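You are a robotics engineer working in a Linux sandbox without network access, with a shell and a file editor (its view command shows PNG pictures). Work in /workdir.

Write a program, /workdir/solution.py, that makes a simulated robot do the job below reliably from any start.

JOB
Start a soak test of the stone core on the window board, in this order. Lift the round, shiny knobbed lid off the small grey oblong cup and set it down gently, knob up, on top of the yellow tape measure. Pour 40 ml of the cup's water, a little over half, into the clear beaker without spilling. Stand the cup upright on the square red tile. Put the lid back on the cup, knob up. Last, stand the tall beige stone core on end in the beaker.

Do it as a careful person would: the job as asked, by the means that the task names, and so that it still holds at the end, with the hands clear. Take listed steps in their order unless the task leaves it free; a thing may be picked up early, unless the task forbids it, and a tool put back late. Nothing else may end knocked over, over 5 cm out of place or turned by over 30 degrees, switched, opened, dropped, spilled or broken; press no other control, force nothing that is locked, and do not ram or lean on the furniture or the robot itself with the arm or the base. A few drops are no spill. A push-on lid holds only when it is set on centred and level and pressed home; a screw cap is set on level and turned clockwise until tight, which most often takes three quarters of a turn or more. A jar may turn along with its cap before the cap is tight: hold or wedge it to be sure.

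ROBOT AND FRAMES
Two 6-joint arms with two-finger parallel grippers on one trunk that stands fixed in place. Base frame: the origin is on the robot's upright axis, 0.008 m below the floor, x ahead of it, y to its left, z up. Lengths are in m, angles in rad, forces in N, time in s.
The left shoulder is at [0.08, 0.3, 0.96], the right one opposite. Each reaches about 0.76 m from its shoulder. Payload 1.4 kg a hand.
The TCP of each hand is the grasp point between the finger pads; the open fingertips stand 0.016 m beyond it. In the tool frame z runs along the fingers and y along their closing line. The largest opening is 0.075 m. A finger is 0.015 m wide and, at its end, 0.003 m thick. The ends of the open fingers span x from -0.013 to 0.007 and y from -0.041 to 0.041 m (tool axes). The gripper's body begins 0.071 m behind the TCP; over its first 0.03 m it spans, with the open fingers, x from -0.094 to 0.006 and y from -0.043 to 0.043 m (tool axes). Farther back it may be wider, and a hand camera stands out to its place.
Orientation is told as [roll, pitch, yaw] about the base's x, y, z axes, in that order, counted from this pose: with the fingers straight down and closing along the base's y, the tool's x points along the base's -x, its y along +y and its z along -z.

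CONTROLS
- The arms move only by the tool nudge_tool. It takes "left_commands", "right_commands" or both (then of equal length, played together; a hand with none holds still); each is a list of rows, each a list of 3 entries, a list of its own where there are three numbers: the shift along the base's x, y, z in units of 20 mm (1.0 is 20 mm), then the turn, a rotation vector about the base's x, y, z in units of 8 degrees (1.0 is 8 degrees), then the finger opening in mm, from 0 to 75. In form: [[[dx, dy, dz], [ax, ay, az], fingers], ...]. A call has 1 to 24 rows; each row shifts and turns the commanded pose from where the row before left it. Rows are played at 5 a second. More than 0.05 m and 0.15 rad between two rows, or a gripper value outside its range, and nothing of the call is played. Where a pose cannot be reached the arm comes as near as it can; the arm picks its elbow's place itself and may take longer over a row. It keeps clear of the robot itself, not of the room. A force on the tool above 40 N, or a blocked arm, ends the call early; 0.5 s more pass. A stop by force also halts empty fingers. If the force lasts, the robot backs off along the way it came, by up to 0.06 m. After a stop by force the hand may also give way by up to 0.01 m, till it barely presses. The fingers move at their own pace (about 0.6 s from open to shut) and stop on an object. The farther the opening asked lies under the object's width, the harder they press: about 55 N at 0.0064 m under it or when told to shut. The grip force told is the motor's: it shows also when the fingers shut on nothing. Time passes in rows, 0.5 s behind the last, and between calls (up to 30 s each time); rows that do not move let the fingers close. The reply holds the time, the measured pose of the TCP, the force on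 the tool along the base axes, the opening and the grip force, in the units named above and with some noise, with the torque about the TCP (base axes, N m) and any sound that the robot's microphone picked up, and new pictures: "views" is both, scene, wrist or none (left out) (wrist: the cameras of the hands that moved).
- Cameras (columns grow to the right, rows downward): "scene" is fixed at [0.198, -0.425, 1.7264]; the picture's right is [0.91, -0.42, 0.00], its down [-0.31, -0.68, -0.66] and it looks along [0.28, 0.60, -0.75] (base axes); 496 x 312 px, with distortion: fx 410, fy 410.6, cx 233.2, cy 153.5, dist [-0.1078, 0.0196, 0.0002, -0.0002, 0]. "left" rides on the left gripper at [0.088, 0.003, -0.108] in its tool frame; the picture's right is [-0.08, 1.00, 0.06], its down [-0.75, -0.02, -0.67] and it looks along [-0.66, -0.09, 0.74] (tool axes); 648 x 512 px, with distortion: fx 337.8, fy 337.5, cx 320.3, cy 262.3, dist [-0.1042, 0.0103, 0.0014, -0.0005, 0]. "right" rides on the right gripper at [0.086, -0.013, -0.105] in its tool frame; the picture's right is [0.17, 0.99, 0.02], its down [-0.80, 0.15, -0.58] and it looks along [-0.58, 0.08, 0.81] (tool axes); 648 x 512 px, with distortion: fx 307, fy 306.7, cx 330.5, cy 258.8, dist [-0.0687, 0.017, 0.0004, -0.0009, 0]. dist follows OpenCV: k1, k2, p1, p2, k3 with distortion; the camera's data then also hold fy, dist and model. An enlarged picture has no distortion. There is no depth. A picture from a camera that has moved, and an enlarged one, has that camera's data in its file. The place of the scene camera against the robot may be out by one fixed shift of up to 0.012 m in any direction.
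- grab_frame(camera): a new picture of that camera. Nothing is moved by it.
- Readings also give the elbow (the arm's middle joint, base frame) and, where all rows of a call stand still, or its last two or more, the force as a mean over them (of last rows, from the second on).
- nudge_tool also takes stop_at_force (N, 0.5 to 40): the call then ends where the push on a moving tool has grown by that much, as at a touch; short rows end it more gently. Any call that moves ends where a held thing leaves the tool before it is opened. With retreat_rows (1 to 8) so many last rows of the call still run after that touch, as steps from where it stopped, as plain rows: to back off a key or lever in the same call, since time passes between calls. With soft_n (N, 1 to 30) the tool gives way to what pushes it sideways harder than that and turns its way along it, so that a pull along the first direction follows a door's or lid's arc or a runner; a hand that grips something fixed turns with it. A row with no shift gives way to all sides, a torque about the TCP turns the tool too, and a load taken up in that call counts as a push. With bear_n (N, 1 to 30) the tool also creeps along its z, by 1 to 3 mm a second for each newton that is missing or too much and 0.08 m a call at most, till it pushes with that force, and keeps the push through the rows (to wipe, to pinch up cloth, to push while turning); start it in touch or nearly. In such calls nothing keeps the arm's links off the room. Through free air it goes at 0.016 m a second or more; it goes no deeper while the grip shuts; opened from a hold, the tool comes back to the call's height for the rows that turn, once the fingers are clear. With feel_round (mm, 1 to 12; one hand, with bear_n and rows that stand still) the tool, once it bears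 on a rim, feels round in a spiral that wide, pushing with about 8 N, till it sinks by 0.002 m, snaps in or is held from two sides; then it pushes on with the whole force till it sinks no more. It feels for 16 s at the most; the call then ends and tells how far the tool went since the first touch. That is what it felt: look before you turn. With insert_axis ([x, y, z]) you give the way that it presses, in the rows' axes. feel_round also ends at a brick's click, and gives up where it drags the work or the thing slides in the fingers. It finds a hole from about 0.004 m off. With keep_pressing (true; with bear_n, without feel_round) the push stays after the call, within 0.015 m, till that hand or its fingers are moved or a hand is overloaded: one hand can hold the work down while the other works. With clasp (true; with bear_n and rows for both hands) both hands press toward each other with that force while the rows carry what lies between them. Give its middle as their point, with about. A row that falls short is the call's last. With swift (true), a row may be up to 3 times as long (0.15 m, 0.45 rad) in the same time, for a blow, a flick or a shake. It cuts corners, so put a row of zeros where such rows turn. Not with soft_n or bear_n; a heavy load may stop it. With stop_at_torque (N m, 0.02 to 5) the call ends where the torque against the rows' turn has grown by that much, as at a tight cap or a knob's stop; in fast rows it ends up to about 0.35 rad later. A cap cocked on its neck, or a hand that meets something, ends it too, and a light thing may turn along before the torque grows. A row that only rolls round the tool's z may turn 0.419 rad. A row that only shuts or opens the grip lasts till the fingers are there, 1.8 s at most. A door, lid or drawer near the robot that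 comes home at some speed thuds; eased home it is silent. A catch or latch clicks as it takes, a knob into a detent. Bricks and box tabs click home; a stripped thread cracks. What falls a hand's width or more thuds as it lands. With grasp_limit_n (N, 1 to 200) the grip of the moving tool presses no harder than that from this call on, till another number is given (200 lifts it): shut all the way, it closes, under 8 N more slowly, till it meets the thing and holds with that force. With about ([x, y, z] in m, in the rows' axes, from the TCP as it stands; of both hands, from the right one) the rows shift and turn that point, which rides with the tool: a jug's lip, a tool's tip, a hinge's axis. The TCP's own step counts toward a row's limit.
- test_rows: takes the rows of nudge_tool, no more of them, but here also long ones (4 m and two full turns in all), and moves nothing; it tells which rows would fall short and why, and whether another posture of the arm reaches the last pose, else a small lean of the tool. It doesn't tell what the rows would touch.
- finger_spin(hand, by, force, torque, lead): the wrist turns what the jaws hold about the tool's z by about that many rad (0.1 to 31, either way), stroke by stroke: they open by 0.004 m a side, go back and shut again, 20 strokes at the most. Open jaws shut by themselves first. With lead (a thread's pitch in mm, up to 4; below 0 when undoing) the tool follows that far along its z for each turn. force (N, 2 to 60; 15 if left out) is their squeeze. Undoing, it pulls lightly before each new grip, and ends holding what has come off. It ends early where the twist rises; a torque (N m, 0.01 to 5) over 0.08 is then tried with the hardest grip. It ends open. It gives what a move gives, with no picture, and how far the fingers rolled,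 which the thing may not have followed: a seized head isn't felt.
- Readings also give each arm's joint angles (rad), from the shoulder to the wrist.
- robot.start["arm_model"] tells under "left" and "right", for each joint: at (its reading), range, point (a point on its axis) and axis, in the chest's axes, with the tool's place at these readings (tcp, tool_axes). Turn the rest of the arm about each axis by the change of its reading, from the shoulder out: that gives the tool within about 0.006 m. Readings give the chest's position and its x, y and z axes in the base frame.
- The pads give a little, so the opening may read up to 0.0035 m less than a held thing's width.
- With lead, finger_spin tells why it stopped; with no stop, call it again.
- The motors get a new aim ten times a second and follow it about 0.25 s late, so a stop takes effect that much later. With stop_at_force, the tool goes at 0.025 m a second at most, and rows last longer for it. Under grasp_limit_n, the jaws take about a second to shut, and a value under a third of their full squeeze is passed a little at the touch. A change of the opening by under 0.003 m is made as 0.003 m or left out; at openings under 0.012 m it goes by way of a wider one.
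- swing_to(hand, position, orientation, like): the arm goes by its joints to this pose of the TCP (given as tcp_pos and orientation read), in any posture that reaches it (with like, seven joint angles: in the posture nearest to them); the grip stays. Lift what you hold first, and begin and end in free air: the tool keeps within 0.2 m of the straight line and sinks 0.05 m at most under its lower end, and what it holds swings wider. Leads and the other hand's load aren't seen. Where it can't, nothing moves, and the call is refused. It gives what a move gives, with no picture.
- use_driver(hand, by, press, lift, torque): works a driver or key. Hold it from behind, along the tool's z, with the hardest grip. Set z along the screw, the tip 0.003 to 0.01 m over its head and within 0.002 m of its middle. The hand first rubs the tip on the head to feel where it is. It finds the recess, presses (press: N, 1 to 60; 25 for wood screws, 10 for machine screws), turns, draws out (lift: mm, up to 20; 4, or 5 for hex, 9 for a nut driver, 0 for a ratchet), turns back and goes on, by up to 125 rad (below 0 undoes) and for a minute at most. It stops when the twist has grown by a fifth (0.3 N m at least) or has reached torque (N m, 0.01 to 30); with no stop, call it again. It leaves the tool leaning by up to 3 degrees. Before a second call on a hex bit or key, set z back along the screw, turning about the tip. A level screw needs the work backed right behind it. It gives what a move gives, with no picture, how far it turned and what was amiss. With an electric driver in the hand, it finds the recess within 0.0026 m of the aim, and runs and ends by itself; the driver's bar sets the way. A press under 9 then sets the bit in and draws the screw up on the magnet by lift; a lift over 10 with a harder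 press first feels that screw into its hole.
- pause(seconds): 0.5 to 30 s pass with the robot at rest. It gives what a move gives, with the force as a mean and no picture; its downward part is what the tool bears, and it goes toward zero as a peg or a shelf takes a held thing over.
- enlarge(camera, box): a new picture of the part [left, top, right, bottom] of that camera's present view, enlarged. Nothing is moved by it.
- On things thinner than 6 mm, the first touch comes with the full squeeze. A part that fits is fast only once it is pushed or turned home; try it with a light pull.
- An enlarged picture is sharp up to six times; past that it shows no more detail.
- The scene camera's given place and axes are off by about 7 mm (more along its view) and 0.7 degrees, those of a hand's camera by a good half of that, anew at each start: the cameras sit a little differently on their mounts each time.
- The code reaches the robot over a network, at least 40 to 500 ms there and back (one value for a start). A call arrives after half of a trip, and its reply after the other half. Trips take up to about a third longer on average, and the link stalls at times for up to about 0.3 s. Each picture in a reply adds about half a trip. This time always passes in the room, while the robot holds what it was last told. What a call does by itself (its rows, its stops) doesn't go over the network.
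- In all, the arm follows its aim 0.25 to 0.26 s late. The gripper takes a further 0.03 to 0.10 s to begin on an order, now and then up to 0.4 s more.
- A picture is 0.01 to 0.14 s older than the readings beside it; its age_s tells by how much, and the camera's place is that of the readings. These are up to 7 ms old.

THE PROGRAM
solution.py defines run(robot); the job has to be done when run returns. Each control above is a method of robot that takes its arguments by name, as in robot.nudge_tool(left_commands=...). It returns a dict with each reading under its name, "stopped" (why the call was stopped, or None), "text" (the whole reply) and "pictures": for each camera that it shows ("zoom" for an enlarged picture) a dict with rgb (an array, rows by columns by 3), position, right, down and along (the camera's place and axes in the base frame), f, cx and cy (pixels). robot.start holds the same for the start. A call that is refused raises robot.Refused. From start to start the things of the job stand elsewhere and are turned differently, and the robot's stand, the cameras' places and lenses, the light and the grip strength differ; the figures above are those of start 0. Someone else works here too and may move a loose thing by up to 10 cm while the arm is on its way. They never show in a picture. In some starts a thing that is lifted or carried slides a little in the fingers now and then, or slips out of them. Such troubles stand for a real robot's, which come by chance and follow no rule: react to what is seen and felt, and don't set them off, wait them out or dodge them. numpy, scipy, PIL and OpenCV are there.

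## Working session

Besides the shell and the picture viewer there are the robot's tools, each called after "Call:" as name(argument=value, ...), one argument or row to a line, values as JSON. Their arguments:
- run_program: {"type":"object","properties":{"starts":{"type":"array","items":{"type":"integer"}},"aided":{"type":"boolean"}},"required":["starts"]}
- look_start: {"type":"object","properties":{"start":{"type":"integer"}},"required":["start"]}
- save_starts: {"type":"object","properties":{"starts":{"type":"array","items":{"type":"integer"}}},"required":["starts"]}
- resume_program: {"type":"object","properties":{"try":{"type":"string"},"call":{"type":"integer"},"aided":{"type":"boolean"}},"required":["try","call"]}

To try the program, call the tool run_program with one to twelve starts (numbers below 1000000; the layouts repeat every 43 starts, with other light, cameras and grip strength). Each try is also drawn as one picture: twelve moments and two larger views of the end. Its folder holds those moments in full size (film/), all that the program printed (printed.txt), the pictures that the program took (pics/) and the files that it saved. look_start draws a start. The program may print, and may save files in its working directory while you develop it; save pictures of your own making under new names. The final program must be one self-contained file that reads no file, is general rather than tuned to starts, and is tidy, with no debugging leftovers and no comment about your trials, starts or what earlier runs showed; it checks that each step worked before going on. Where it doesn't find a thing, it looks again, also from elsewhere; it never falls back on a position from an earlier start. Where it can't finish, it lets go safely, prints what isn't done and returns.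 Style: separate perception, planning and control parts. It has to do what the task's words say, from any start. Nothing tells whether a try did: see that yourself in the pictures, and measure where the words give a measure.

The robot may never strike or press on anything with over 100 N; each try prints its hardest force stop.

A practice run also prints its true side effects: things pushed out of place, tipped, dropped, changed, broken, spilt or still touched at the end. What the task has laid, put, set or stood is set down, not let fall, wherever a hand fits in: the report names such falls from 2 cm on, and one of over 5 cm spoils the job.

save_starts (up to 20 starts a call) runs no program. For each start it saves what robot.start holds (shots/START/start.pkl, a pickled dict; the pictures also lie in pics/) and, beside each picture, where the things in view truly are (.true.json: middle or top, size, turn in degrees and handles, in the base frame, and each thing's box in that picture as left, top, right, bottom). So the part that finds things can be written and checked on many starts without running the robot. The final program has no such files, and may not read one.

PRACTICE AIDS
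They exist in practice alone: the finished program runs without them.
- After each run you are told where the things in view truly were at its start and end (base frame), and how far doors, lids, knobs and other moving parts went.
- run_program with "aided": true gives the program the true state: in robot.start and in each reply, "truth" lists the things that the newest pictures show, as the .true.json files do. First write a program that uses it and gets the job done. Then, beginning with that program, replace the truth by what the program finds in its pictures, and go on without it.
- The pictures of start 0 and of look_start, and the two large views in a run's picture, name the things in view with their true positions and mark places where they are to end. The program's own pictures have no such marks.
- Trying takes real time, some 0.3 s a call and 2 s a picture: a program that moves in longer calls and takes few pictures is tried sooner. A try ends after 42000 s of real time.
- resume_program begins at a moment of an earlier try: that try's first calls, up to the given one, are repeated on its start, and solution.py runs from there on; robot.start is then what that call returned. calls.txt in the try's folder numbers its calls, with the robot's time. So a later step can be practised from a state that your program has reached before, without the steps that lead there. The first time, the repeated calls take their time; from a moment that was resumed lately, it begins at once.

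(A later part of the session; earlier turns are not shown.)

Call:
run_program(
  starts=[3,17,29,26,2,9,8],
  aided=true,
)

```text
start 3: the program ran to its end; ended at 203 s after 147 calls; force stops 0; side effects: none; picture: runs/014_start3/film.png
truly, at the start (base frame, m): plug middle [0.545, 0.077, 0.963], turned 87.0 degrees; tape measure middle [0.447, 0.041, 0.902], turned 22.0 degrees; gauging cup middle [0.545, 0.077, 0.912], turned 87.0 degrees; test beaker middle [0.42, 0.247, 0.92], turned -151.0 degrees; lifted quarry tile middle [0.439, 0.467, 0.885], turned 180.0 degrees; stone core middle [0.579, -0.026, 0.947], turned -7.0 degrees; yellow card middle [0.405, -0.095, 0.876], its own corners [[0.377, -0.07, 0.875], [0.382, -0.124, 0.875], [0.432, -0.12, 0.875], [0.427, -0.065, 0.875]], 100% lying open; scrap of red barrier tape middle [0.507, -0.139, 0.88], its own corners [[0.427, -0.14, 0.875], [0.444, -0.188, 0.879], [0.588, -0.138, 0.877], [0.572, -0.091, 0.875]], 81% lying open; laser level middle [0.425, 0.677, 0.995], turned -99.0 degrees; offcut of red cord middle [0.404, 0.771, 0.88]
truly, at the end (base frame, m): plug middle [0.441, 0.47, 0.983], turned 97.0 degrees; tape measure middle [0.447, 0.041, 0.902], turned 22.0 degrees; gauging cup middle [0.442, 0.47, 0.932], turned 31.0 degrees; test beaker middle [0.42, 0.247, 0.92], turned -151.0 degrees; lifted quarry tile middle [0.439, 0.467, 0.885], turned 180.0 degrees; stone core middle [0.421, 0.248, 0.951], turned -17.0 degrees; laser level head middle [0.43, 0.676, 1.03], turned to 0.0 degrees (shut 0.0, open 360.0); laser level middle [0.425, 0.677, 0.995], turned -99.0 degrees
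truly, parts that move: front window right casement turns from 0 (shut) to 75 (open) degrees: 0 at the start, 0 to 0 on the way, 0 at the end; tape measure hook slides from 0 (shut) to 73 (open) mm: -0 at the start, -0 to -0 on the way, -0 at the end; laser level head turns from 0 (shut) to 360 (open) degrees: 0 at the start, 0 to 0 on the way, 0 at the end; laser level power button slides from 0 (shut) to 3 (open) mm: -0 at the start, -0 to -0 on the way, -0 at the end
Done: find the things
Done: set the lid on the tape measure
Poured 41.6 ml of 112.9 ml.
Done: pour 40 ml into the beaker and stand the cup on the tile
Done: put the lid back on the cup
Done: stand the core in the beaker
Done: check that all still stands in its place

start 17: the program ran to its end; ended at 249 s after 158 calls; force stops 0; side effects: none; picture: runs/014_start17/film.png
truly, at the start (base frame, m): plug middle [0.478, -0.09, 0.951], turned 42.0 degrees; tape measure middle [0.517, 0.047, 0.889], turned -179.0 degrees; gauging cup middle [0.478, -0.09, 0.9], turned 42.0 degrees; test beaker middle [0.584, 0.149, 0.907], turned 166.0 degrees; lifted quarry tile middle [0.605, 0.333, 0.872], turned 112.0 degrees; stone core middle [0.63, -0.053, 0.935], turned 94.0 degrees; yellow card middle [0.469, -0.194, 0.863], its own corners [[0.447, -0.164, 0.862], [0.442, -0.219, 0.862], [0.492, -0.223, 0.862], [0.497, -0.168, 0.862]], 100% lying open; scrap of red barrier tape middle [0.563, -0.255, 0.868], its own corners [[0.483, -0.242, 0.862], [0.492, -0.293, 0.866], [0.642, -0.268, 0.864], [0.635, -0.219, 0.862]], 81% lying open; tape measure hook middle [0.476, 0.046, 0.874], slid to -0.0 (shut 0.0, open 0.071); laser level middle [0.624, 0.563, 0.983], turned -109.0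 degrees; laser level head middle [0.628, 0.562, 1.017], turned to 0.0 degrees (shut 0.0, open 360.0)
truly, at the end (base frame, m): plug middle [0.607, 0.334, 0.971], turned 82.0 degrees; tape measure middle [0.517, 0.047, 0.889], turned -179.0 degrees; gauging cup middle [0.608, 0.334, 0.92], turned 11.0 degrees; test beaker middle [0.584, 0.149, 0.907], turned 166.0 degrees; lifted quarry tile middle [0.605, 0.333, 0.872], turned 112.0 degrees; stone core middle [0.586, 0.147, 0.939], turned 74.0 degrees; yellow card middle [0.469, -0.194, 0.863], its own corners [[0.447, -0.164, 0.862], [0.442, -0.219, 0.862], [0.492, -0.223, 0.862], [0.497, -0.168, 0.862]], 100% lying open; laser level head middle [0.628, 0.562, 1.017], turned to 0.0 degrees (shut 0.0, open 360.0); laser level middle [0.624, 0.563, 0.983], turned -109.0 degrees
truly, parts that move: tape measure hook slides from 0 (shut) to 71 (open) mm: -0 at the start, -0 to -0 on the way, -0 at the end; laser level head turns from 0 (shut) to 360 (open) degrees: 0 at the start, 0 to 0 on the way, 0 at the end; laser level power button slides from 0 (shut) to 3 (open) mm: -0 at the start, -0 to -0 on the way, -0 at the end; front window right casement turns from 0 (shut) to 75 (open) degrees: 0 at the start, 0 to 0 on the way, 0 at the end
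Done: find the things
Done: set the lid on the tape measure
Poured 40.0 ml of 112.1 ml.
Done: pour 40 ml into the beaker and stand the cup on the tile
Done: put the lid back on the cup
Done: stand the core in the beaker
Done: check that all still stands in its place

start 29: the program ran to its end; ended at 105 s after 59 calls; force stops 0; side effects: none; picture: runs/014_start29/film.png
truly, at the start (base frame, m): plug middle [0.618, -0.089, 0.957], turned -179.0 degrees; tape measure middle [0.567, -0.003, 0.895], turned -175.0 degrees; gauging cup middle [0.618, -0.089, 0.906], turned -179.0 degrees; test beaker middle [0.574, 0.158, 0.913], turned -146.0 degrees; lifted quarry tile middle [0.651, 0.344, 0.878], turned 28.0 degrees; stone core middle [0.71, -0.023, 0.941], turned -150.0 degrees; yellow card middle [0.55, -0.175, 0.869], its own corners [[0.527, -0.147, 0.868], [0.524, -0.201, 0.868], [0.574, -0.204, 0.868], [0.577, -0.149, 0.868]], 100% lying open; scrap of red barrier tape middle [0.646, -0.233, 0.874], its own corners [[0.565, -0.223, 0.868], [0.576, -0.274, 0.872], [0.725, -0.244, 0.87], [0.716, -0.195, 0.868]], 81% lying open; tape measure hook middle [0.526, -0.007, 0.881], slid to -0.0 (shut 0.0, open 0.073); laser level middle [0.68, 0.586, 0.989], turned -107.0 degrees
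truly, at the end (base frame, m): plug middle [0.569, -0.001, 0.936], turned -170.0 degrees; tape measure middle [0.568, -0.003, 0.895], turned -175.0 degrees; gauging cup middle [0.618, -0.09, 0.906], turned -180.0 degrees; test beaker middle [0.574, 0.158, 0.913], turned -146.0 degrees; lifted quarry tile middle [0.651, 0.344, 0.878], turned 28.0 degrees; stone core middle [0.71, -0.023, 0.941], turned -150.0 degrees
truly, parts that move: tape measure hook slides from 0 (shut) to 73 (open) mm: -0 at the start, -0 to -0 on the way, -0 at the end
Done: find the things
Done: set the lid on the tape measure
Trouble: there is no place to look from
Trouble: there is no place to look from
Trouble: there is no place to look from
Trouble: there is no place to look from
Trouble: there is no place to look from
Trouble: there is no place to look from
Trouble: there is no place to look from
Trouble: there is no place to look from
NOT done: pour 40 ml into the beaker and stand the cup on the tile
NOT done: put the lid back on the cup
NOT done: stand the core in the beaker
NOT done: check that all still stands in its place

start 26: the program ran to its end; ended at 226 s after 165 calls; force stops 0; side effects: something was spilt; picture: runs/014_start26/film.png
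truly, at the start (base frame, m): plug middle [0.508, 0.053, 0.963], turned -72.0 degrees; tape measure middle [0.443, 0.161, 0.902], turned -3.0 degrees; gauging cup middle [0.508, 0.053, 0.912], turned -72.0 degrees; test beaker middle [0.515, 0.253, 0.92], turned -73.0 degrees; lifted quarry tile middle [0.439, 0.427, 0.884], turned 108.0 degrees; stone core middle [0.525, -0.048, 0.947], turned 175.0 degrees; laser level middle [0.488, 0.668, 0.995], turned -106.0 degrees; scrap of red barrier tape middle [0.47, -0.152, 0.88], its own corners [[0.39, -0.143, 0.875], [0.401, -0.193, 0.879], [0.55, -0.161, 0.877], [0.54, -0.112, 0.875]], 81% lying open; yellow card middle [0.374, -0.096, 0.875], its own corners [[0.349, -0.067, 0.875], [0.348, -0.122, 0.875], [0.398, -0.124, 0.875], [0.399, -0.069, 0.875]], 100% lying open
truly, at the end (base frame, m): plug middle [0.438, 0.428, 0.983], turned -16.0 degrees; tape measure middle [0.443, 0.161, 0.902], turned -3.0 degrees; gauging cup middle [0.438, 0.429, 0.932], turned 22.0 degrees; test beaker middle [0.515, 0.253, 0.92], turned -73.0 degrees; lifted quarry tile middle [0.439, 0.427, 0.884], turned 108.0 degrees; stone core middle [0.516, 0.252, 0.951], turned -175.0 degrees; laser level head middle [0.492, 0.667, 1.029], turned to 0.0 degrees (shut 0.0, open 360.0); laser level middle [0.488, 0.668, 0.995], turned -106.0 degrees; scrap of red barrier tape middle [0.47, -0.152, 0.88], its own corners [[0.39, -0.143, 0.875], [0.401, -0.193, 0.879], [0.55, -0.161, 0.877], [0.54, -0.112, 0.875]], 81% lying open; yellow card middle [0.374, -0.096, 0.875], its own corners [[0.349, -0.067, 0.875], [0.348, -0.122, 0.875], [0.398, -0.124, 0.875], [0.399, -0.069, 0.875]], 100% lying open
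truly, parts that move: laser level head turns from 0 (shut) to 360 (open) degrees: 0 at the start, 0 to 0 on the way, 0 at the end; laser level power button slides from 0 (shut) to 3 (open) mm: -0 at the start, -0 to -0 on the way, -0 at the end; front window right casement turns from 0 (shut) to 75 (open) degrees: 0 at the start, 0 to 0 on the way, 0 at the end
Done: find the things
Done: set the lid on the tape measure
Poured 39.2 ml of 109.8 ml.
Done: pour 40 ml into the beaker and stand the cup on the tile
Trouble: the left arm stopped: stopped in row 5 (left hand): the held thing left the tool; the commanded pose is now the measured one
Trouble: the left arm stopped: stopped in row 5 (left hand): the held thing left the tool; the commanded pose is now the measured one
Done: put the lid back on the cup
Done: stand the core in the beaker
Done: check that all still stands in its place

start 2: the program ran to its end; ended at 176 s after 133 calls; force stops 0; side effects: none; picture: runs/014_start2/film.png
truly, at the start (base frame, m): plug middle [0.417, 0.033, 0.945], turned -65.0 degrees; tape measure middle [0.39, 0.157, 0.883], turned -86.0 degrees; gauging cup middle [0.417, 0.033, 0.894], turned -65.0 degrees; test beaker middle [0.459, 0.262, 0.902], turned -169.0 degrees; lifted quarry tile middle [0.385, 0.408, 0.867], turned -83.0 degrees; stone core middle [0.532, 0.031, 0.929], turned -116.0 degrees; laser level middle [0.387, 0.675, 0.978], turned -100.0 degrees; yellow card middle [0.356, -0.096, 0.858], its own corners [[0.329, -0.071, 0.857], [0.333, -0.126, 0.857], [0.383, -0.122, 0.857], [0.379, -0.067, 0.857]], 100% lying open; scrap of red barrier tape middle [0.458, -0.141, 0.863], its own corners [[0.378, -0.142, 0.857], [0.394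, -0.19, 0.861], [0.539, -0.142, 0.859], [0.524, -0.095, 0.857]], 81% lying open
truly, at the end (base frame, m): plug middle [0.384, 0.41, 0.965], turned -19.0 degrees; tape measure middle [0.39, 0.157, 0.883], turned -86.0 degrees; gauging cup middle [0.384, 0.409, 0.914], turned 10.0 degrees; test beaker middle [0.459, 0.262, 0.902], turned -169.0 degrees; lifted quarry tile middle [0.385, 0.408, 0.867], turned -83.0 degrees; stone core middle [0.461, 0.261, 0.933], turned -130.0 degrees; laser level head middle [0.392, 0.674, 1.012], turned to 0.0 degrees (shut 0.0, open 360.0); laser level middle [0.387, 0.675, 0.978], turned -100.0 degrees; tape measure hook middle [0.393, 0.117, 0.869], slid to -0.0 (shut 0.0, open 0.07); offcut of red cord middle [0.384, 0.771, 0.862]; yellow card middle [0.356, -0.096, 0.858], its own corners [[0.329, -0.071, 0.857], [0.333, -0.126, 0.857], [0.383, -0.122, 0.857], [0.379, -0.067, 0.857]], 100% lying open; scrap of red barrier tape middle [0.458, -0.141, 0.863], its own corners [[0.378, -0.142, 0.857], [0.394, -0.19, 0.861], [0.539, -0.142, 0.859], [0.524, -0.095, 0.857]], 81% lying open
truly, parts that move: front window right casement turns from 0 (shut) to 75 (open) degrees: 0 at the start, 0 to 0 on the way, 0 at the end; front window left casement turns from 0 (shut) to 75 (open) degrees: 0 at the start, 0 to 0 on the way, 0 at the end; tape measure hook slides from 0 (shut) to 70 (open) mm: -0 at the start, -0 to -0 on the way, -0 at the end; laser level head turns from 0 (shut) to 360 (open) degrees: 0 at the start, 0 to 0 on the way, 0 at the end; laser level power button slides from 0 (shut) to 3 (open) mm: -0 at the start, -0 to -0 on the way, -0 at the end
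Done: find the things
Done: set the lid on the tape measure
Poured 40.0 ml of 112.1 ml.
Done: pour 40 ml into the beaker and stand the cup on the tile
Trouble: the left arm stopped: stopped in row 5 (left hand): the held thing left the tool; the commanded pose is now the measured one
Done: put the lid back on the cup
Done: stand the core in the beaker
Done: check that all still stands in its place

start 9: the program ran to its end; ended at 173 s after 121 calls; force stops 7, the hardest at 50 N; side effects: none; picture: runs/014_start9/film.png
truly, at the start (base frame, m): plug middle [0.453, -0.034, 0.957], turned -160.0 degrees; tape measure middle [0.361, 0.062, 0.896], turned 14.0 degrees; gauging cup middle [0.453, -0.034, 0.906], turned -160.0 degrees; test beaker middle [0.52, 0.102, 0.913], turned 14.0 degrees; lifted quarry tile middle [0.435, 0.378, 0.878], turned 52.0 degrees; stone core middle [0.529, -0.165, 0.941], turned -3.0 degrees; scrap of red barrier tape middle [0.432, -0.23, 0.874], its own corners [[0.352, -0.219, 0.868], [0.362, -0.27, 0.872], [0.512, -0.242, 0.871], [0.504, -0.193, 0.868]], 81% lying open; yellow card middle [0.338, -0.171, 0.869], its own corners [[0.315, -0.142, 0.868], [0.311, -0.197, 0.868], [0.361, -0.2, 0.868], [0.365, -0.145, 0.869]], 100% lying open; laser level head middle [0.483, 0.587, 1.023], turned to 0.0 degrees (shut 0.0, open 360.0); laser level middle [0.478, 0.588, 0.989], turned -108.0 degrees; laser level power button middle [0.414, 0.609, 0.91], slid to -0.0 (shut 0.0, open 0.003); offcut of red cord middle [0.461, 0.685, 0.873]
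truly, at the end (base frame, m): plug middle [0.438, 0.377, 0.977], turned -105.0 degrees; tape measure middle [0.362, 0.062, 0.896], turned 14.0 degrees; gauging cup middle [0.437, 0.375, 0.926], turned -170.0 degrees; test beaker middle [0.52, 0.102, 0.913], turned 14.0 degrees; lifted quarry tile middle [0.435, 0.378, 0.878], turned 52.0 degrees; stone core middle [0.529, -0.165, 0.941], turned -3.0 degrees; scrap of red barrier tape middle [0.432, -0.23, 0.874], its own corners [[0.352, -0.219, 0.868], [0.362, -0.27, 0.872], [0.512, -0.242, 0.871], [0.504, -0.193, 0.868]], 81% lying open; yellow card middle [0.338, -0.171, 0.869], its own corners [[0.315, -0.142, 0.868], [0.311, -0.197, 0.868], [0.361, -0.2, 0.868], [0.365, -0.145, 0.869]], 100% lying open; laser level power button middle [0.414, 0.609, 0.91], slid to -0.0 (shut 0.0, open 0.003); laser level middle [0.478, 0.588, 0.989], turned -108.0 degrees; offcut of red cord middle [0.461, 0.685, 0.873]
truly, parts that move: laser level head turns from 0 (shut) to 360 (open) degrees: 0 at the start, 0 to 0 on the way, 0 at the end; laser level power button slides from 0 (shut) to 3 (open) mm: -0 at the start, -0 to -0 on the way, -0 at the end; front window left casement turns from 0 (shut) to 75 (open) degrees: 0 at the start, 0 to 0 on the way, 0 at the end; tape measure hook slides from 0 (shut) to 74 (open) mm: -0 at the start, -0 to -0 on the way, -0 at the end; front window right casement turns from 0 (shut) to 75 (open) degrees: 0 at the start, 0 to 0 on the way, 0 at the end
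Done: find the things
Done: set the lid on the tape measure
Poured 41.6 ml of 112.9 ml.
Done: pour 40 ml into the beaker and stand the cup on the tile
Trouble: the left arm stopped: stopped in row 5 (left hand): the held thing left the tool; the commanded pose is now the measured one
Done: put the lid back on the cup
Trouble: the left arm stopped: a pose was out of reach
Trouble: the left arm stopped: stopped in row 7 (left hand): the force on the tool passed its limit at 44 N (the readings are from after the stop) (hand on the other arm); the commanded pose is now the measured one
Trouble: the left arm stopped: stopped in row 4 (left hand): the force on the tool passed its limit at 48 N (the readings are from after the stop) (hand on the other arm); the commanded pose is now the measured one
Trouble: the left arm stopped: stopped in row 5 (left hand): the force on the tool passed its limit at 50 N (the readings are from after the stop) (hand on the other arm); the commanded pose is now the measured one
Trouble: the left arm stopped: stopped in row 4 (left hand): the force on the tool passed its limit at 42 N (the readings are from after the stop) (hand on the other arm); the commanded pose is now the measured one
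Trouble: the left arm stopped: stopped in row 5 (left hand): the force on the tool passed its limit at 40 N (the readings are from after the stop) (hand on the other arm); the commanded pose is now the measured one
Trouble: the left arm stopped: stopped in row 4 (left hand): the force on the tool passed its limit at 40 N (the readings are from after the stop) (hand on the other arm); the commanded pose is now the measured one
Trouble: the left arm stopped: stopped in row 4 (left hand): the force on the tool passed its limit at 40 N (the readings are from after the stop) (forearm on the other arm); the commanded pose is now the measured one
NOT done: stand the core in the beaker
NOT done: check that all still stands in its place

start 8: the program ran to its end; ended at 231 s after 166 calls; force stops 0; side effects: none; picture: runs/014_start8/film.png
truly, at the start (base frame, m): plug middle [0.522, 0.103, 0.956], turned -130.0 degrees; tape measure middle [0.392, 0.124, 0.895], turned -35.0 degrees; gauging cup middle [0.522, 0.103, 0.905], turned -130.0 degrees; test beaker middle [0.518, 0.232, 0.913], turned 5.0 degrees; lifted quarry tile middle [0.482, 0.367, 0.878], turned -170.0 degrees; stone core middle [0.561, -0.041, 0.94], turned -62.0 degrees; tape measure hook middle [0.426, 0.1, 0.881], slid to -0.0 (shut 0.0, open 0.073); yellow card middle [0.4, -0.075, 0.869], its own corners [[0.375, -0.048, 0.868], [0.376, -0.103, 0.868], [0.426, -0.102, 0.868], [0.425, -0.047, 0.868]], 100% lying open; laser level middle [0.464, 0.695, 0.989], turned -102.0 degrees
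truly, at the end (base frame, m): plug middle [0.483, 0.368, 0.976], turned -106.0 degrees; tape measure middle [0.392, 0.124, 0.895], turned -35.0 degrees; gauging cup middle [0.484, 0.368, 0.925], turned -170.0 degrees; test beaker middle [0.518, 0.232, 0.913], turned 5.0 degrees; lifted quarry tile middle [0.482, 0.367, 0.878], turned -170.0 degrees; stone core middle [0.521, 0.234, 0.944], turned -67.0 degrees; laser level head middle [0.469, 0.694, 1.023], turned to 0.0 degrees (shut 0.0, open 360.0); laser level middle [0.464, 0.695, 0.989], turned -102.0 degrees
truly, parts that move: tape measure hook slides from 0 (shut) to 73 (open) mm: -0 at the start, -0 to -0 on the way, -0 at the end; laser level head turns from 0 (shut) to 360 (open) degrees: 0 at the start, 0 to 0 on the way, 0 at the end; front window right casement turns from 0 (shut) to 75 (open) degrees: 0 at the start, 0 to 0 on the way, 0 at the end
Done: find the things
Done: set the lid on the tape measure
Poured 40.0 ml of 112.1 ml.
Done: pour 40 ml into the beaker and stand the cup on the tile
Trouble: the left arm stopped: stopped in row 5 (left hand): the held thing left the tool; the commanded pose is now the measured one
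Done: put the lid back on the cup
Done: stand the core in the beaker
Done: check that all still stands in its place
```

```bash
cd /workdir && grep -v "vs truth" runs/014_start26/trace.txt | sed -n '10,400p' | cut -c1-200 | grep -v align | awk '!/ mv /||1' | head -190
```

```text
[16 22s] >> left take lid cpu 10
[17 34s]    mv l 13 at [ 455   75 1042] err [-1.7  0.8 -0.6] [ 0.2  0.3 -0.4] open 33.2
[18 34s]    look +lid 100/78 [-0.5  0.1 -0. ] +cup 75/83 [-0.2 -0.  -0.3] +core 67/90 [ 0.4 -0.7  0.1]
[19 37s]    mv l 8 at [489  55 986] err [-0.8  1.3  0.6] [-0.2  0.2 -0.1] open 33.2
[20 37s]    look +lid 94/83 [ 0.2 -0.4 -0.2] +cup 70/84 [-0.2 -0.3 -0.3] +core 55/90 [ 0.2 -0.6 -0. ]
[21 38s]    mv l 1 at [489  54 985] err [ 1.7 -0.7  0.2] [-0.4 -0.2  0.1] open 33.2
[22 39s]    mv l 1 at [489  54 985] err [ 1.4 -0.5  0.7] [-0.2 -0.2  0.1] open 19.3
[23 40s]    mv l 1 at [489  54 985] err [ 2.3 -2.4  1. ] [-0.3 -0.7  0.1] open 19.3
[24 42s]    mv l 5 at [ 489   54 1010] err [ 1.7 -1.7  3.4] [-0.4 -0.7  0.1] open 19.3
[25 42s]    look H:lid 91/70 [-1.8 -0.7  0.8][ 0.5 -0.8  0.7] H:lid 91/51 [  5.7   0.6 -13.1][-0.   1.8  0.7] H:lid 91/72 [ 1.1 -0.7 -2. ][-0.3 -4.8 -0.4] H:lid 89/72 [  8.4  -0.7 -16.3][ 0.4 -0.7  0.
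[26 44s]    mv l 3 at [ 489   54 1020] err [-0.7 -0.7 -0.5] [ 0.1 -0.   0. ] open 19.3
[27 44s]    look H:lid 90/70 [-1.9 -0.8  1.1][ 0.1 -0.8  0.2] H:lid 89/71 [  8.9  -0.8 -13.3][0.1 7.2 0.1] H:lid 89/71 [ 8.2 -0.8 -9.5][0.5 3.3 1. ] H:lid 91/69 [  6.   -0.8 -12.8][-0.5  3.2 -0.8] H:l
[27 44s] >> left put cpu 11
[27 44s] >> left inspect tape measure cpu 11
[28 48s]    mv l 10 at [ 379  179 1053] err [ 0.4  1.2 -1.9] [0.3 0.4 0.3] open 19.3
[29 48s]    look H:lid 90/79 [-2.  -1.1  1. ][ 0.3 -1.1  0.1] +cup 69/88 [ 1.1  0.2 -0.7] +tape 100/83 [-1.1  0.7 -0.1] +core 83/90 [-0.5  1.9  0.2] +beak 100/81 [ 0.1 -0.  -0. ]
[30 50s]    mv l 6 at [423 164 990] err [-0.7  1.9 -0.2] [ 0.   0.2 -0.1] open 19.3
[31 51s]    mv l 4 at [423 164 972] err [-0.9  1.6 -0.2] [-0.   0.2  0. ] open 19.3
[32 51s]    look H:lid 90/72 [ 0.2 -0.  -0.3][-0.2  0.1 -0.2] +cup 67/86 [-0.1  0.  -0.6] +tape 48/70 [-0.3  0.1 -0.2] +core 79/87 [ 1.5 -2.4 -1.9] +beak 100/82 [-0.2 -0.4  0. ]
[33 52s]    mv l 1 at [423 164 972] err [-0.2  0.2 -1.8] [0.1 0.2 0.1] open 19.3
[34 54s]    mv l 5 at [423 164 962] err [ 0.7 -0.5  1.3] [-0.1 -0.2  0. ] open 19.3
[34 54s] >> left let_go cpu 12
[35 55s]    mv l 1 at [423 164 962] err [ 0.7 -0.8  1.2] [ 0.  -0.2  0.3] open 19.3
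[36 56s]    mv l 1 at [423 164 962] err [ 0.9 -0.4  1.7] [-0.1 -0.3  0.3] open 33.4
[37 58s]    mv l 8 at [ 386  177 1020] err [ 0.2  0.  -1.8] [0.1 0.2 0.2] open 33.4
[37 58s] >> left inspect lid cpu 12
[38 58s]    look +lid 100/79 [-2.   1.  -0.2] +cup 79/90 [ 0.5 -0.4 -0.6] +tape 45/72 [ 0.1  0.1 -0.1] +core 82/89 [-1.2  2.   0.2] +beak 100/85 [-0.1  0.5  0.3]
[38 58s] == move left cup to spot pitch 30 cost 10.0
[38 58s] >> left take cup cpu 14
[39 63s]    mv l 9 at [ 452   75 1008] err [0.5 0.6 1.1] [-0.   0.   0.2] open 17.2
[40 63s]    look +cup 97/86 [-0.6  0.5 -0.4] +core 53/86 [-0.5 -1.4  0. ]
[41 66s]    mv l 8 at [467  43 949] err [-0.4  0.6  0.9] [-0.   0.  -0.2] open 17.2
[42 66s]    look +cup 91/79 [ 0.  -0.6 -0.4]
[43 67s]    mv l 1 at [467  43 949] err [0.1 1.9 0.9] [ 0.1 -0.   0.1] open 2.6
[44 68s]    mv l 1 at [467  43 949] err [0.8 0.4 0.6] [-0.1 -0.2  0.3] open 2.5
[45 70s]    mv l 5 at [467  43 974] err [0.3 0.  2.1] [-0.  -0.1  0.2] open 2.5
[46 70s]    look H:cup 83/75 [ 0.3 -0.9 -0.1][ 0.6  0.2 -1.2]
[46 70s] >> left put cpu 15
[47 73s]    mv l 14 at [370   1 975] err [ 0.2 -1.2  2.4] [-0.4 -0.1 -0. ] open 2.5
[48 75s]    mv l 4 at [370   1 957] err [-0.4 -0.5  0.6] [-0.4 -0.1 -0. ] open 2.5
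[49 75s]    look H:cup 82/77 [ 1.6 -1.   4.5][-0.  -1.9  0. ] .tape 23/47 [-6.6 -3.5  0.3]
[50 77s]    mv l 5 at [372   0 952] err [ 0.1 -0.5  3.1] [-0.7 -0.1  0.2] open 2.5
[50 77s] >> left let_go cpu 15
[51 78s]    mv l 1 at [372   0 952] err [ 0.2 -0.7  3.2] [-0.5 -0.   0.1] open 2.5
[52 79s]    mv l 1 at [372   0 952] err [-0.6 -0.9  3.3] [-0.6  0.2 -0.1] open 17.5
[53 81s]    mv l 8 at [ 341   12 1014] err [ 0.7 -0.7 -3.3] [ 0.2  0.2 -0.2] open 17.5
[53 81s] >> left inspect cup cpu 15
[54 81s]    look +lid 47/76 [-0.2 -0.2  0. ] +cup 97/91 [-0.2  1.4 -0.2] .tape 25/60 [-0.6 -1.2  0. ] .core 46/39 [ 1.1  1.3 -0. ]
[54 81s] == move left cup to tile pitch 50 cost 2.1
[54 81s] >> left measure_water cpu 16
[55 81s]    look +lid 47/75 [-0.4 -0.   0.3] +cup 97/90 [-0.1  0.1 -0.1] .tape 26/61 [-0.9 -1.2  0.2] .core 46/26 [ 1.6  1.1 -0. ]
[56 81s] == water 69.8
[56 81s] >> left take cup cpu 17
[57 86s]    mv l 6 at [352  44 982] err [-0.   0.5 -1.1] [0.3 0.5 0. ] open 73.4
[58 86s]    look +lid 55/72 [-1.6 -0.6 -0. ] +cup 100/87 [ 0.2 -1.1 -0.4] .tape 23/47 [-3.5 -2.3 -0.2] +core 53/97 [ 3.4 -0.9 -0.5]
[59 88s]    mv l 8 at [399  16 937] err [-0.7  0.9 -0.5] [-0.   0.3  0.3] open 73.4
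[60 88s]    look +cup 100/87 [-0.4 -0.1 -0.6] +core 33/97 [ 2.  -1.2 -0.2]
[61 89s]    mv l 1 at [399  16 937] err [-0.9  0.3  0.4] [0.  0.1 0.3] open 58.6
[62 90s]    mv l 1 at [399  16 937] err [ 1.3 -0.2  1.8] [-0.3 -0.4  0.3] open 58.6
[63 92s]    mv l 5 at [399  16 962] err [ 1.1 -0.3 -0.8] [-0.  -0.1  0.3] open 58.6
[64 92s]    look H:cup 100/89 [-1.  -1.  -0.2][ 0.6 -1.1  0.3] .core 22/90 [ 1.1 -0.8 -0. ]
[65 95s]    mv l 10 at [ 399   16 1048] err [1.2 0.5 0.5] [ 0.2 -0.  -0.1] open 58.6
[66 95s]    look H:cup 100/91 [-1.3 -0.6 -0.3][-0.1 -1.5 -0.5]
[66 95s] == dry pour [-58.  280.   40.1] 1.8233132953709523
[66 95s] >> left inspect beaker cpu 18
[67 99s]    mv l 19 at [ 407  320 1027] err [-0.2  0.4 -0.1] [0.1 0.1 0.1] open 58.6
[68 99s]    look H:cup 100/90 [-1.2 -0.4  0.1][-0.3 -1.1 -0.3] +beak 81/83 [ 0.4 -0.3  0. ] +tile 36/92 [-0.6 -0.2 -0. ]
[69 102s]    mv l 6 at [ 457  275 1039] err [1.2 0.7 1.5] [-0.1 -0.4  0.4] open 58.6
[70 102s]    look H:cup 100/86 [ 0.2 -0.5  1. ][-0.7  1.4 -0.5] +beak 35/78 [-0.7 -0.1 -0.1] .tile 29/96 [-0.2 -0.4 -0. ]
[70 102s] >> left put cpu 18
[70 102s] >> left inspect tile cpu 18
[71 105s]    mv l 14 at [369 408 992] err [-0.4  0.2 -1.8] [-0.   0.   0.1] open 58.6
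[72 105s]    look H:cup 100/90 [-0.1  0.5 -0.8][ 0.4 -1.1  0.4] +beak 100/72 [-0.5 -0.2  0.2] +tile 50/94 [-0.3 -0.8  1. ]
[73 107s]    mv l 5 at [436 431 984] err [ 0.2  1.2 -0. ] [ 0.3 -0.1  0.4] open 58.2
[74 109s]    mv l 4 at [436 431 966] err [-1.3  0.5 -0.6] [0.1 0.2 0.3] open 58.2
[75 109s]    look H:cup 100/90 [-3.  -0.2  1.5][-0.1 -2.2 -0.1] +beak 42/91 [ 0.4 -0.1 -0.3] +tile 43/96 [-1.7 -0.4  0.7]
[76 111s]    mv l 5 at [436 431 956] err [0.3 1.4 2.2] [ 0.3 -0.2  0.4] open 58.2
[76 111s] >> left let_go cpu 18
[77 112s]    mv l 1 at [436 431 956] err [0.4 2.  2. ] [ 0.4 -0.4  0.5] open 58.2
[78 113s]    mv l 1 at [436 431 956] err [0.3 2.3 2.3] [ 0.4 -0.4  0.6] open 74.2
[79 115s]    mv l 8 at [ 386  413 1001] err [0.7 0.4 0.2] [ 0.  -0.1  0.2] open 74.2
[79 115s] >> left inspect cup cpu 18
[80 117s]    mv l 4 at [ 351  402 1016] err [-0.4  0.2 -0.1] [-0.2 -0.4  0.2] open 74.2
[81 117s]    look +cup 100/88 [ 0.1  0.4 -0. ] +beak 100/81 [-0.1  0.2  0.3] +tile 57/91 [-0.6  0.1  0.9]
[81 117s] >> left measure_water cpu 19
[82 119s]    mv l 6 at [ 354  403 1068] err [-0.5  1.1 -0.8] [-0.2  0.   0.3] open 74.2
[83 119s]    look +cup 93/95 [-1.3 -1.  -0.4] .tape 22/54 [-3.2  4.2  0. ] +beak 100/83 [ 0.1 -0.2 -0.1] +tile 56/91 [0.6 0.1 0.4]
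[84 119s] == water 70.6
[84 119s] == move left lid to cup pitch 30 cost 3.1
[84 119s] >> left take lid cpu 20
[85 123s]    mv l 9 at [ 388  174 1026] err [ 1.3 -0.1  1.6] [-0.  -0.4  0.5] open 34.6
[86 123s]    look +lid 100/80 [ 1.5  0.7 -0.5] +tape 45/64 [-2.1  0.2 -0.1] +core 100/87 [-1.9  1.8  0.2] +beak 100/81 [ 0.6  0.6 -0.4]
[87 125s]    mv l 8 at [422 163 966] err [-0.6  1.2  0.3] [-0.  -0.2  0.2] open 34.6
[88 125s]    look +lid 93/71 [ 0.6 -0.2 -0.9] +tape 44/75 [ 0.4  0.1 -0.4] +core 93/86 [ 0.6 -0.9 -1.5] +beak 100/79 [-0.5 -0.1 -0. ]
[89 126s]    mv l 1 at [423 162 965] err [ 1.2  0.2 -2.7] [0.2 0.5 0.1] open 34.6
[90 127s]    mv l 1 at [423 162 965] err [ 0.3 -0.  -2.6] [0.1 0.4 0.1] open 34.6
[91 128s]    mv l 1 at [423 162 965] err [-1.   0.  -0.4] [-0.   0.1  0. ] open 34.6
[92 130s]    mv l 1 at [423 162 965] err [-1.6  0.1 -1.6] [ 0.1  0.2 -0. ] open 19.3
[93 130s]    mv l 1 at [423 162 965] err [-1.5  0.3 -1.1] [-0.1  0.2 -0. ] open 19.3
[94 133s] !! STOPPED stopped in row 5 (left hand): the held thing left the tool; the commanded pose is now the measured one ['time_s: 133.1', 'stopped in row 5 (left hand): the held thing left the too
[94 133s] !! TROUBLE in take the left arm stopped: stopped in row 5 (left hand): the held thing left the tool; the commanded pose is now the measured one
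[94 133s] >> left back_off cpu 20
[95 134s]    mv l 1 at [424 161 994] err [ 0.2 -0.1  0.2] [-0.  -0.1  0. ] open 33.0
[96 136s]    mv l 8 at [ 391  173 1055] err [ 0.9 -0.3 -1.8] [ 0.1  0.2 -0. ] open 33.0
[97 138s]    mv l 3 at [ 394  173 1029] err [-0.3 -0.6  2.6] [-0.3 -0.5  0.3] open 33.0
[98 138s]    look +tape 48/66 [-4.7  0.3 -0.1] +core 100/81 [-1.9  2.2  0.4] +beak 100/80 [-0.3  0.   0.1]
[98 138s] == move left lid to cup pitch 30 cost 3.1
[98 138s] >> left take lid cpu 21
[99 140s]    mv l 3 at [ 391  173 1026] err [-0.7 -0.2 -0.6] [0.2 0.3 0.2] open 33.0
[100 140s]    look +lid 100/80 [ 0.3 -0.  -0.3] +tape 48/75 [-2.2 -0.  -0.1] +core 100/88 [-0.7  1.1  0.3] +beak 100/84 [0.3 0.1 0.2]
[101 142s]    mv l 8 at [424 161 966] err [-1.3  0.4  1. ] [-0.  -0.   0.2] open 33.0
[102 142s]    look +lid 94/74 [ 0.6 -0.2 -0.9] +tape 47/67 [ 0.4  0.  -0.4] +core 96/88 [ 1.9 -2.2 -1.5] +beak 100/76 [-0.1 -0.  -0.1]
[103 143s]    mv l 1 at [425 161 965] err [-0.2  0.2 -1.4] [0.  0.1 0.1] open 33.0
[104 145s]    mv l 1 at [425 161 965] err [-0.2 -0.1 -1.1] [0.1 0.1 0.2] open 19.3
[105 146s]    mv l 1 at [425 161 965] err [ 1.2 -0.2 -1.2] [ 0.1 -0.3  0.2] open 19.3
[106 147s] !! STOPPED stopped in row 5 (left hand): the held thing left the tool; the commanded pose is now the measured one ['time_s: 147.3', 'stopped in row 5 (left hand): the held thing left the to
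[106 147s] !! TROUBLE in take the left arm stopped: stopped in row 5 (left hand): the held thing left the tool; the commanded pose is now the measured one
[106 147s] >> left back_off cpu 21
[107 148s]    mv l 1 at [428 160 990] err [ 0.1 -0.1 -0.3] [-0.  -0.1  0.1] open 33.0
[108 151s]    mv l 8 at [ 394  172 1050] err [ 0.5 -0.2 -2.5] [ 0.1  0.2 -0.1] open 33.0
[109 152s]    mv l 3 at [ 379  179 1065] err [ 0.  -1.  -0.6] [-0.1  0.1  0.2] open 33.0
[110 152s]    look +tape 47/76 [-2.1 -0.1 -0. ] +core 100/82 [-1.1  0.8  0.3] +beak 100/84 [-0.1 -0.3  0.1]
[110 152s] == move left lid to cup pitch 30 cost 3.1
[110 152s] >> left take lid cpu 22
[111 154s]    mv l 4 at [ 393  172 1026] err [-0.1  0.1 -1.5] [0.1 0.2 0.1] open 33.0
[112 154s]    look +lid 99/78 [ 0.1 -0.2 -0.5] +tape 50/78 [-4.6  0.1 -0.2] +core 100/87 [-0.4  0.8  0.2] +beak 100/84 [0.1 0.3 0.2]
[113 157s]    mv l 8 at [426 160 966] err [-0.   0.6  0.4] [-0.1 -0.2  0.2] open 33.0
[114 157s]    look +lid 93/70 [ 0.2  0.1 -0.7] +tape 48/72 [ 0.2 -0.1 -0.5] +core 97/87 [ 2.  -2.4 -1.5] +beak 96/79 [-0.2 -0.   0. ]
[115 158s]    mv l 1 at [426 160 966] err [-0.5 -0.   0.6] [-0.1 -0.2  0. ] open 19.2
[116 159s]    mv l 1 at [426 160 966] err [-0.5  0.2 -0.1] [-0.  -0.1  0. ] open 19.1
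[117 160s]    mv l 5 at [426 160 991] err [ 0.8 -0.6  0.7] [ 0.  -0.  -0.1] open 19.1
[118 160s]    look H:lid 90/78 [-1.6 -0.7  1.2][ 0.3 -1.   0.1] +tape 71/75 [ 0.3 -0.7 -0.1] +core 100/86 [-1.2  1.2  0.3] +beak 100/77 [ 0.  -0.2  0.4]
[119 162s]    mv l 5 at [ 426  160 1022] err [ 0.8 -0.6  0.3] [-0.  -0.4 -0. ] open 19.1
[120 162s]    look H:lid 90/81 [-1.4 -0.8  0.9][ 0.3 -1.2  0.1] +tape 84/81 [ 0.6 -1.  -0.6] +core 100/91 [-0.2  0.1  0. ] +beak 100/77 [ 0.4 -0.2 -0.3]
[120 162s] >> left put cpu 23
[120 162s] >> left inspect cup cpu 23
[121 166s]    mv l 10 at [ 413  318 1038] err [-0.3  0.9 -0.8] [ 0.   0.2 -0.1] open 19.1
[122 166s]    look H:lid 89/79 [-0.9 -0.8  0.1][ 0.  -0.9  0.5] +cup 100/84 [-0.7  0.9 -0.4] +tape 50/67 [-0.   0.  -0.2] +beak 95/81 [-0. -0.  0.] +tile 37/97 [-0.7  0.6  0.3]
[123 168s]    mv l 7 at [ 418  427 1031] err [2.1 0.2 1.7] [-0.  -0.5 -0.2] open 19.1
[124 169s]    mv l 4 at [ 418  427 1013] err [ 0.2  0.1 -1. ] [-0.2  0.  -0.2] open 19.1
[125 169s]    look H:lid 89/81 [-1.3 -0.9  0.7][ 0.2 -1.7 -0.1] +cup 55/89 [-0.3 -1.3  0.6] +beak 71/83 [ 0.3 -0.6 -0.3] +tile 44/90 [ 0.1 -0.1  0.6]
[126 171s]    mv l 1 at [ 418  426 1014] err [-0.2  0.1 -0.2] [0.1 0.2 0.4] open 19.1
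[127 172s]    mv l 5 at [ 418  426 1004] err [ 0.2 -0.6  2.5] [ 0.3 -0.2  0.3] open 19.1
[127 172s] >> left let_go cpu 23
[128 173s]    mv l 1 at [ 418  426 1004] err [ 0.2 -0.5  2.5] [ 0.3 -0.2  0.3] open 19.1
[129 174s]    mv l 1 at [ 418  426 1004] err [ 0.2 -0.5  2.5] [ 0.3 -0.2  0.3] open 33.1
[130 177s]    mv l 8 at [ 385  413 1065] err [ 0.  -0.2 -1.6] [0.1 0.3 0.2] open 33.1
[130 177s] >> left inspect lid cpu 23
[131 177s]    look +lid 100/74 [ 0.4 -0.7  0.7] +cup 72/87 [0.6 0.3 0.3] +beak 100/82 [ 0.2 -0.2 -0.5] +tile 49/86 [0.3 0.  0.5]
[131 177s] == move left core to beaker pitch 60 cost 0.6
[131 177s] >> left take core cpu 24
[132 182s]    mv l 17 at [ 453  -28 1044] err [ 0.   0.3 -0.7] [0.1 0.1 0.1] open 70.1
[133 182s]    look +core 71/97 [ 1.7 -1.1 -0.3]
[134 184s]    mv l 8 at [ 511  -50 1009] err [ 0.4 -0.9  2.4] [-0.4 -0.   0. ] open 70.1
[135 184s]    look +core 68/97 [-0.5  0.9  0.1]
[136 186s]    mv l 1 at [ 511  -49 1009] err [ 0.6  0.9 -2.7] [0.2 0.1 0.3] open 70.1
[137 187s]    mv l 1 at [ 511  -49 1009] err [-0.2 -1.9  1.1] [-0.   0.  -0.2] open 70.1
[138 188s]    mv l 1 at [ 511  -49 1009] err [ 0.1 -1.2  0.5] [ 0.1 -0.   0.1] open 55.0
[139 189s]    mv l 4 at [ 511  -49 1009] err [ 1.3 -0.6  1.5] [ 0.2 -0.2 -0. ] open 55.0
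[140 191s]    mv l 5 at [ 511  -49 1034] err [-0.4  0.7 -5. ] [ 0.8  0.6 -0.1] open 55.0
[141 191s]    look H:core 66/96 [ 0.2 -0.7 -1.3][ 0.3 -0.1  0.2]
[142 194s]    mv l 11 at [ 511  -49 1118] err [ 0.3  1.2 -0.7] [ 0.2  0.2 -0.1] open 55.0
[143 194s]    look H:core 65/97 [-0.  -0.8 -1.1][ 0.3 -0.2  0.2]
[143 194s] >> left put cpu 25
[143 194s] >> left inspect beaker cpu 25
[144 200s]    mv l 24 at [ 393  336 1061] err [-0.7 -0.2 -2. ] [0.4 0.4 0.2] open 55.0
[145 200s]    look H:core 65/97 [ 0.3 -0.7 -1.5][-0.1  0.1  0. ] +lid 86/73 [-1.3 -1.1 -0.4] +cup 33/85 [ 0.   0.7 -0.9] +beak 80/87 [-2.5  0.  -0.8]
[146 203s]    mv l 12 at [ 500  251 1121] err [ 1.5 -1.  -0. ] [0.3 0.  0.1] open 55.0
[147 205s]    mv l 3 at [ 500  251 1116] err [ 0.6 -1.  -5. ] [0.2 0.8 0.1] open 55.0
[148 205s]    look H:core 66/97 [ 0.1 -0.7 -1.4][-0.1  0.1  0.1]
[149 206s]    mv l 1 at [ 500  251 1116] err [ 1.1 -0.2  4.1] [-0.2 -0.5 -0.1] open 55.0
[150 206s]    mv l 1 at [ 500  251 1116] err [-0.2  1.2  1.2] [ 0.  -0.4  0.3] open 55.0
[151 208s]    mv l 6 at [ 500  251 1076] err [-0.8  0.5 -2.4] [0.1 0.4 0.4] open 55.0
[152 208s]    look H:core 65/96 [ 0.1 -0.7 -1.3][0.3 0.  0.3]
[153 209s]    mv l 1 at [ 500  251 1076] err [ 0.1  0.6 -1.8] [-0.1  0.   0.2] open 55.0
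[154 212s]    mv l 7 at [ 500  251 1019] err [-0.5  0.3 -2.9] [ 0.   0.4 -0. ] open 55.0
[155 212s]    look H:core 66/95 [ 0.3 -0.7 -1.5][0.3 0.1 0.3] .tape 21/80 [-2.6  2.6 -0.5] +beak 44/82 [ 0.2  1.1 -0.8]
[156 213s]    mv l 1 at [ 500  251 1019] err [ 0.1 -0.5  0. ] [ 0.2  0.1 -0.2] open 55.0
[157 214s]    mv l 5 at [ 500  251 1008] err [1.1 0.1 2.7] [-0.  -0.5  0. ] open 55.0
[157 214s] >> left let_go cpu 25
[158 216s]    mv l 4 at [ 500  251 1008] err [ 2.  -0.2  3.8] [-0.2 -0.9 -0.1] open 55.0
[159 216s]    mv l 1 at [ 500  251 1008] err [ 1.4 -0.4  3.4] [-0.2 -0.7 -0.1] open 70.0
[160 219s]    mv l 8 at [ 441  262 1043] err [ 0.4 -1.3  0.3] [-0.2 -0.3  0.2] open 70.0
[160 219s] >> left inspect core cpu 25
[161 220s]    mv l 4 at [ 425  260 1034] err [ 0.7 -1.3 -0.3] [-0.   0.3 -0. ] open 70.0
[162 220s]    look +tape 71/70 [-0.5  0.8 -0.3] +core 100/91 [-0.7 -0.3 -0.1] +beak 72/84 [ 1.4  0.7 -0.1]
[162 220s] >> left inspect cup cpu 26
[163 223s]    mv l 6 at [ 394  311 1026] err [ 0.6  0.1 -0.5] [-0.1 -0.1  0.4] open 70.0
[164 223s]    look +lid 100/78 [0.2 0.4 0.5] +cup 66/84 [-0.1  0.4  0.3] +tape 47/63 [-1.   0.8 -0. ] +core 80/96 [-0.   0.1  0. ] +beak 74/90 [ 0.6  0.1 -0.3] +tile 43/98 [-0.4  0.2  0.1]
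[165 226s]    mv l 8 at [ 230  430 1060] err [ 0.1 -1.7 -0.2] [-0.1 -0.  -0.1] open 70.0
```

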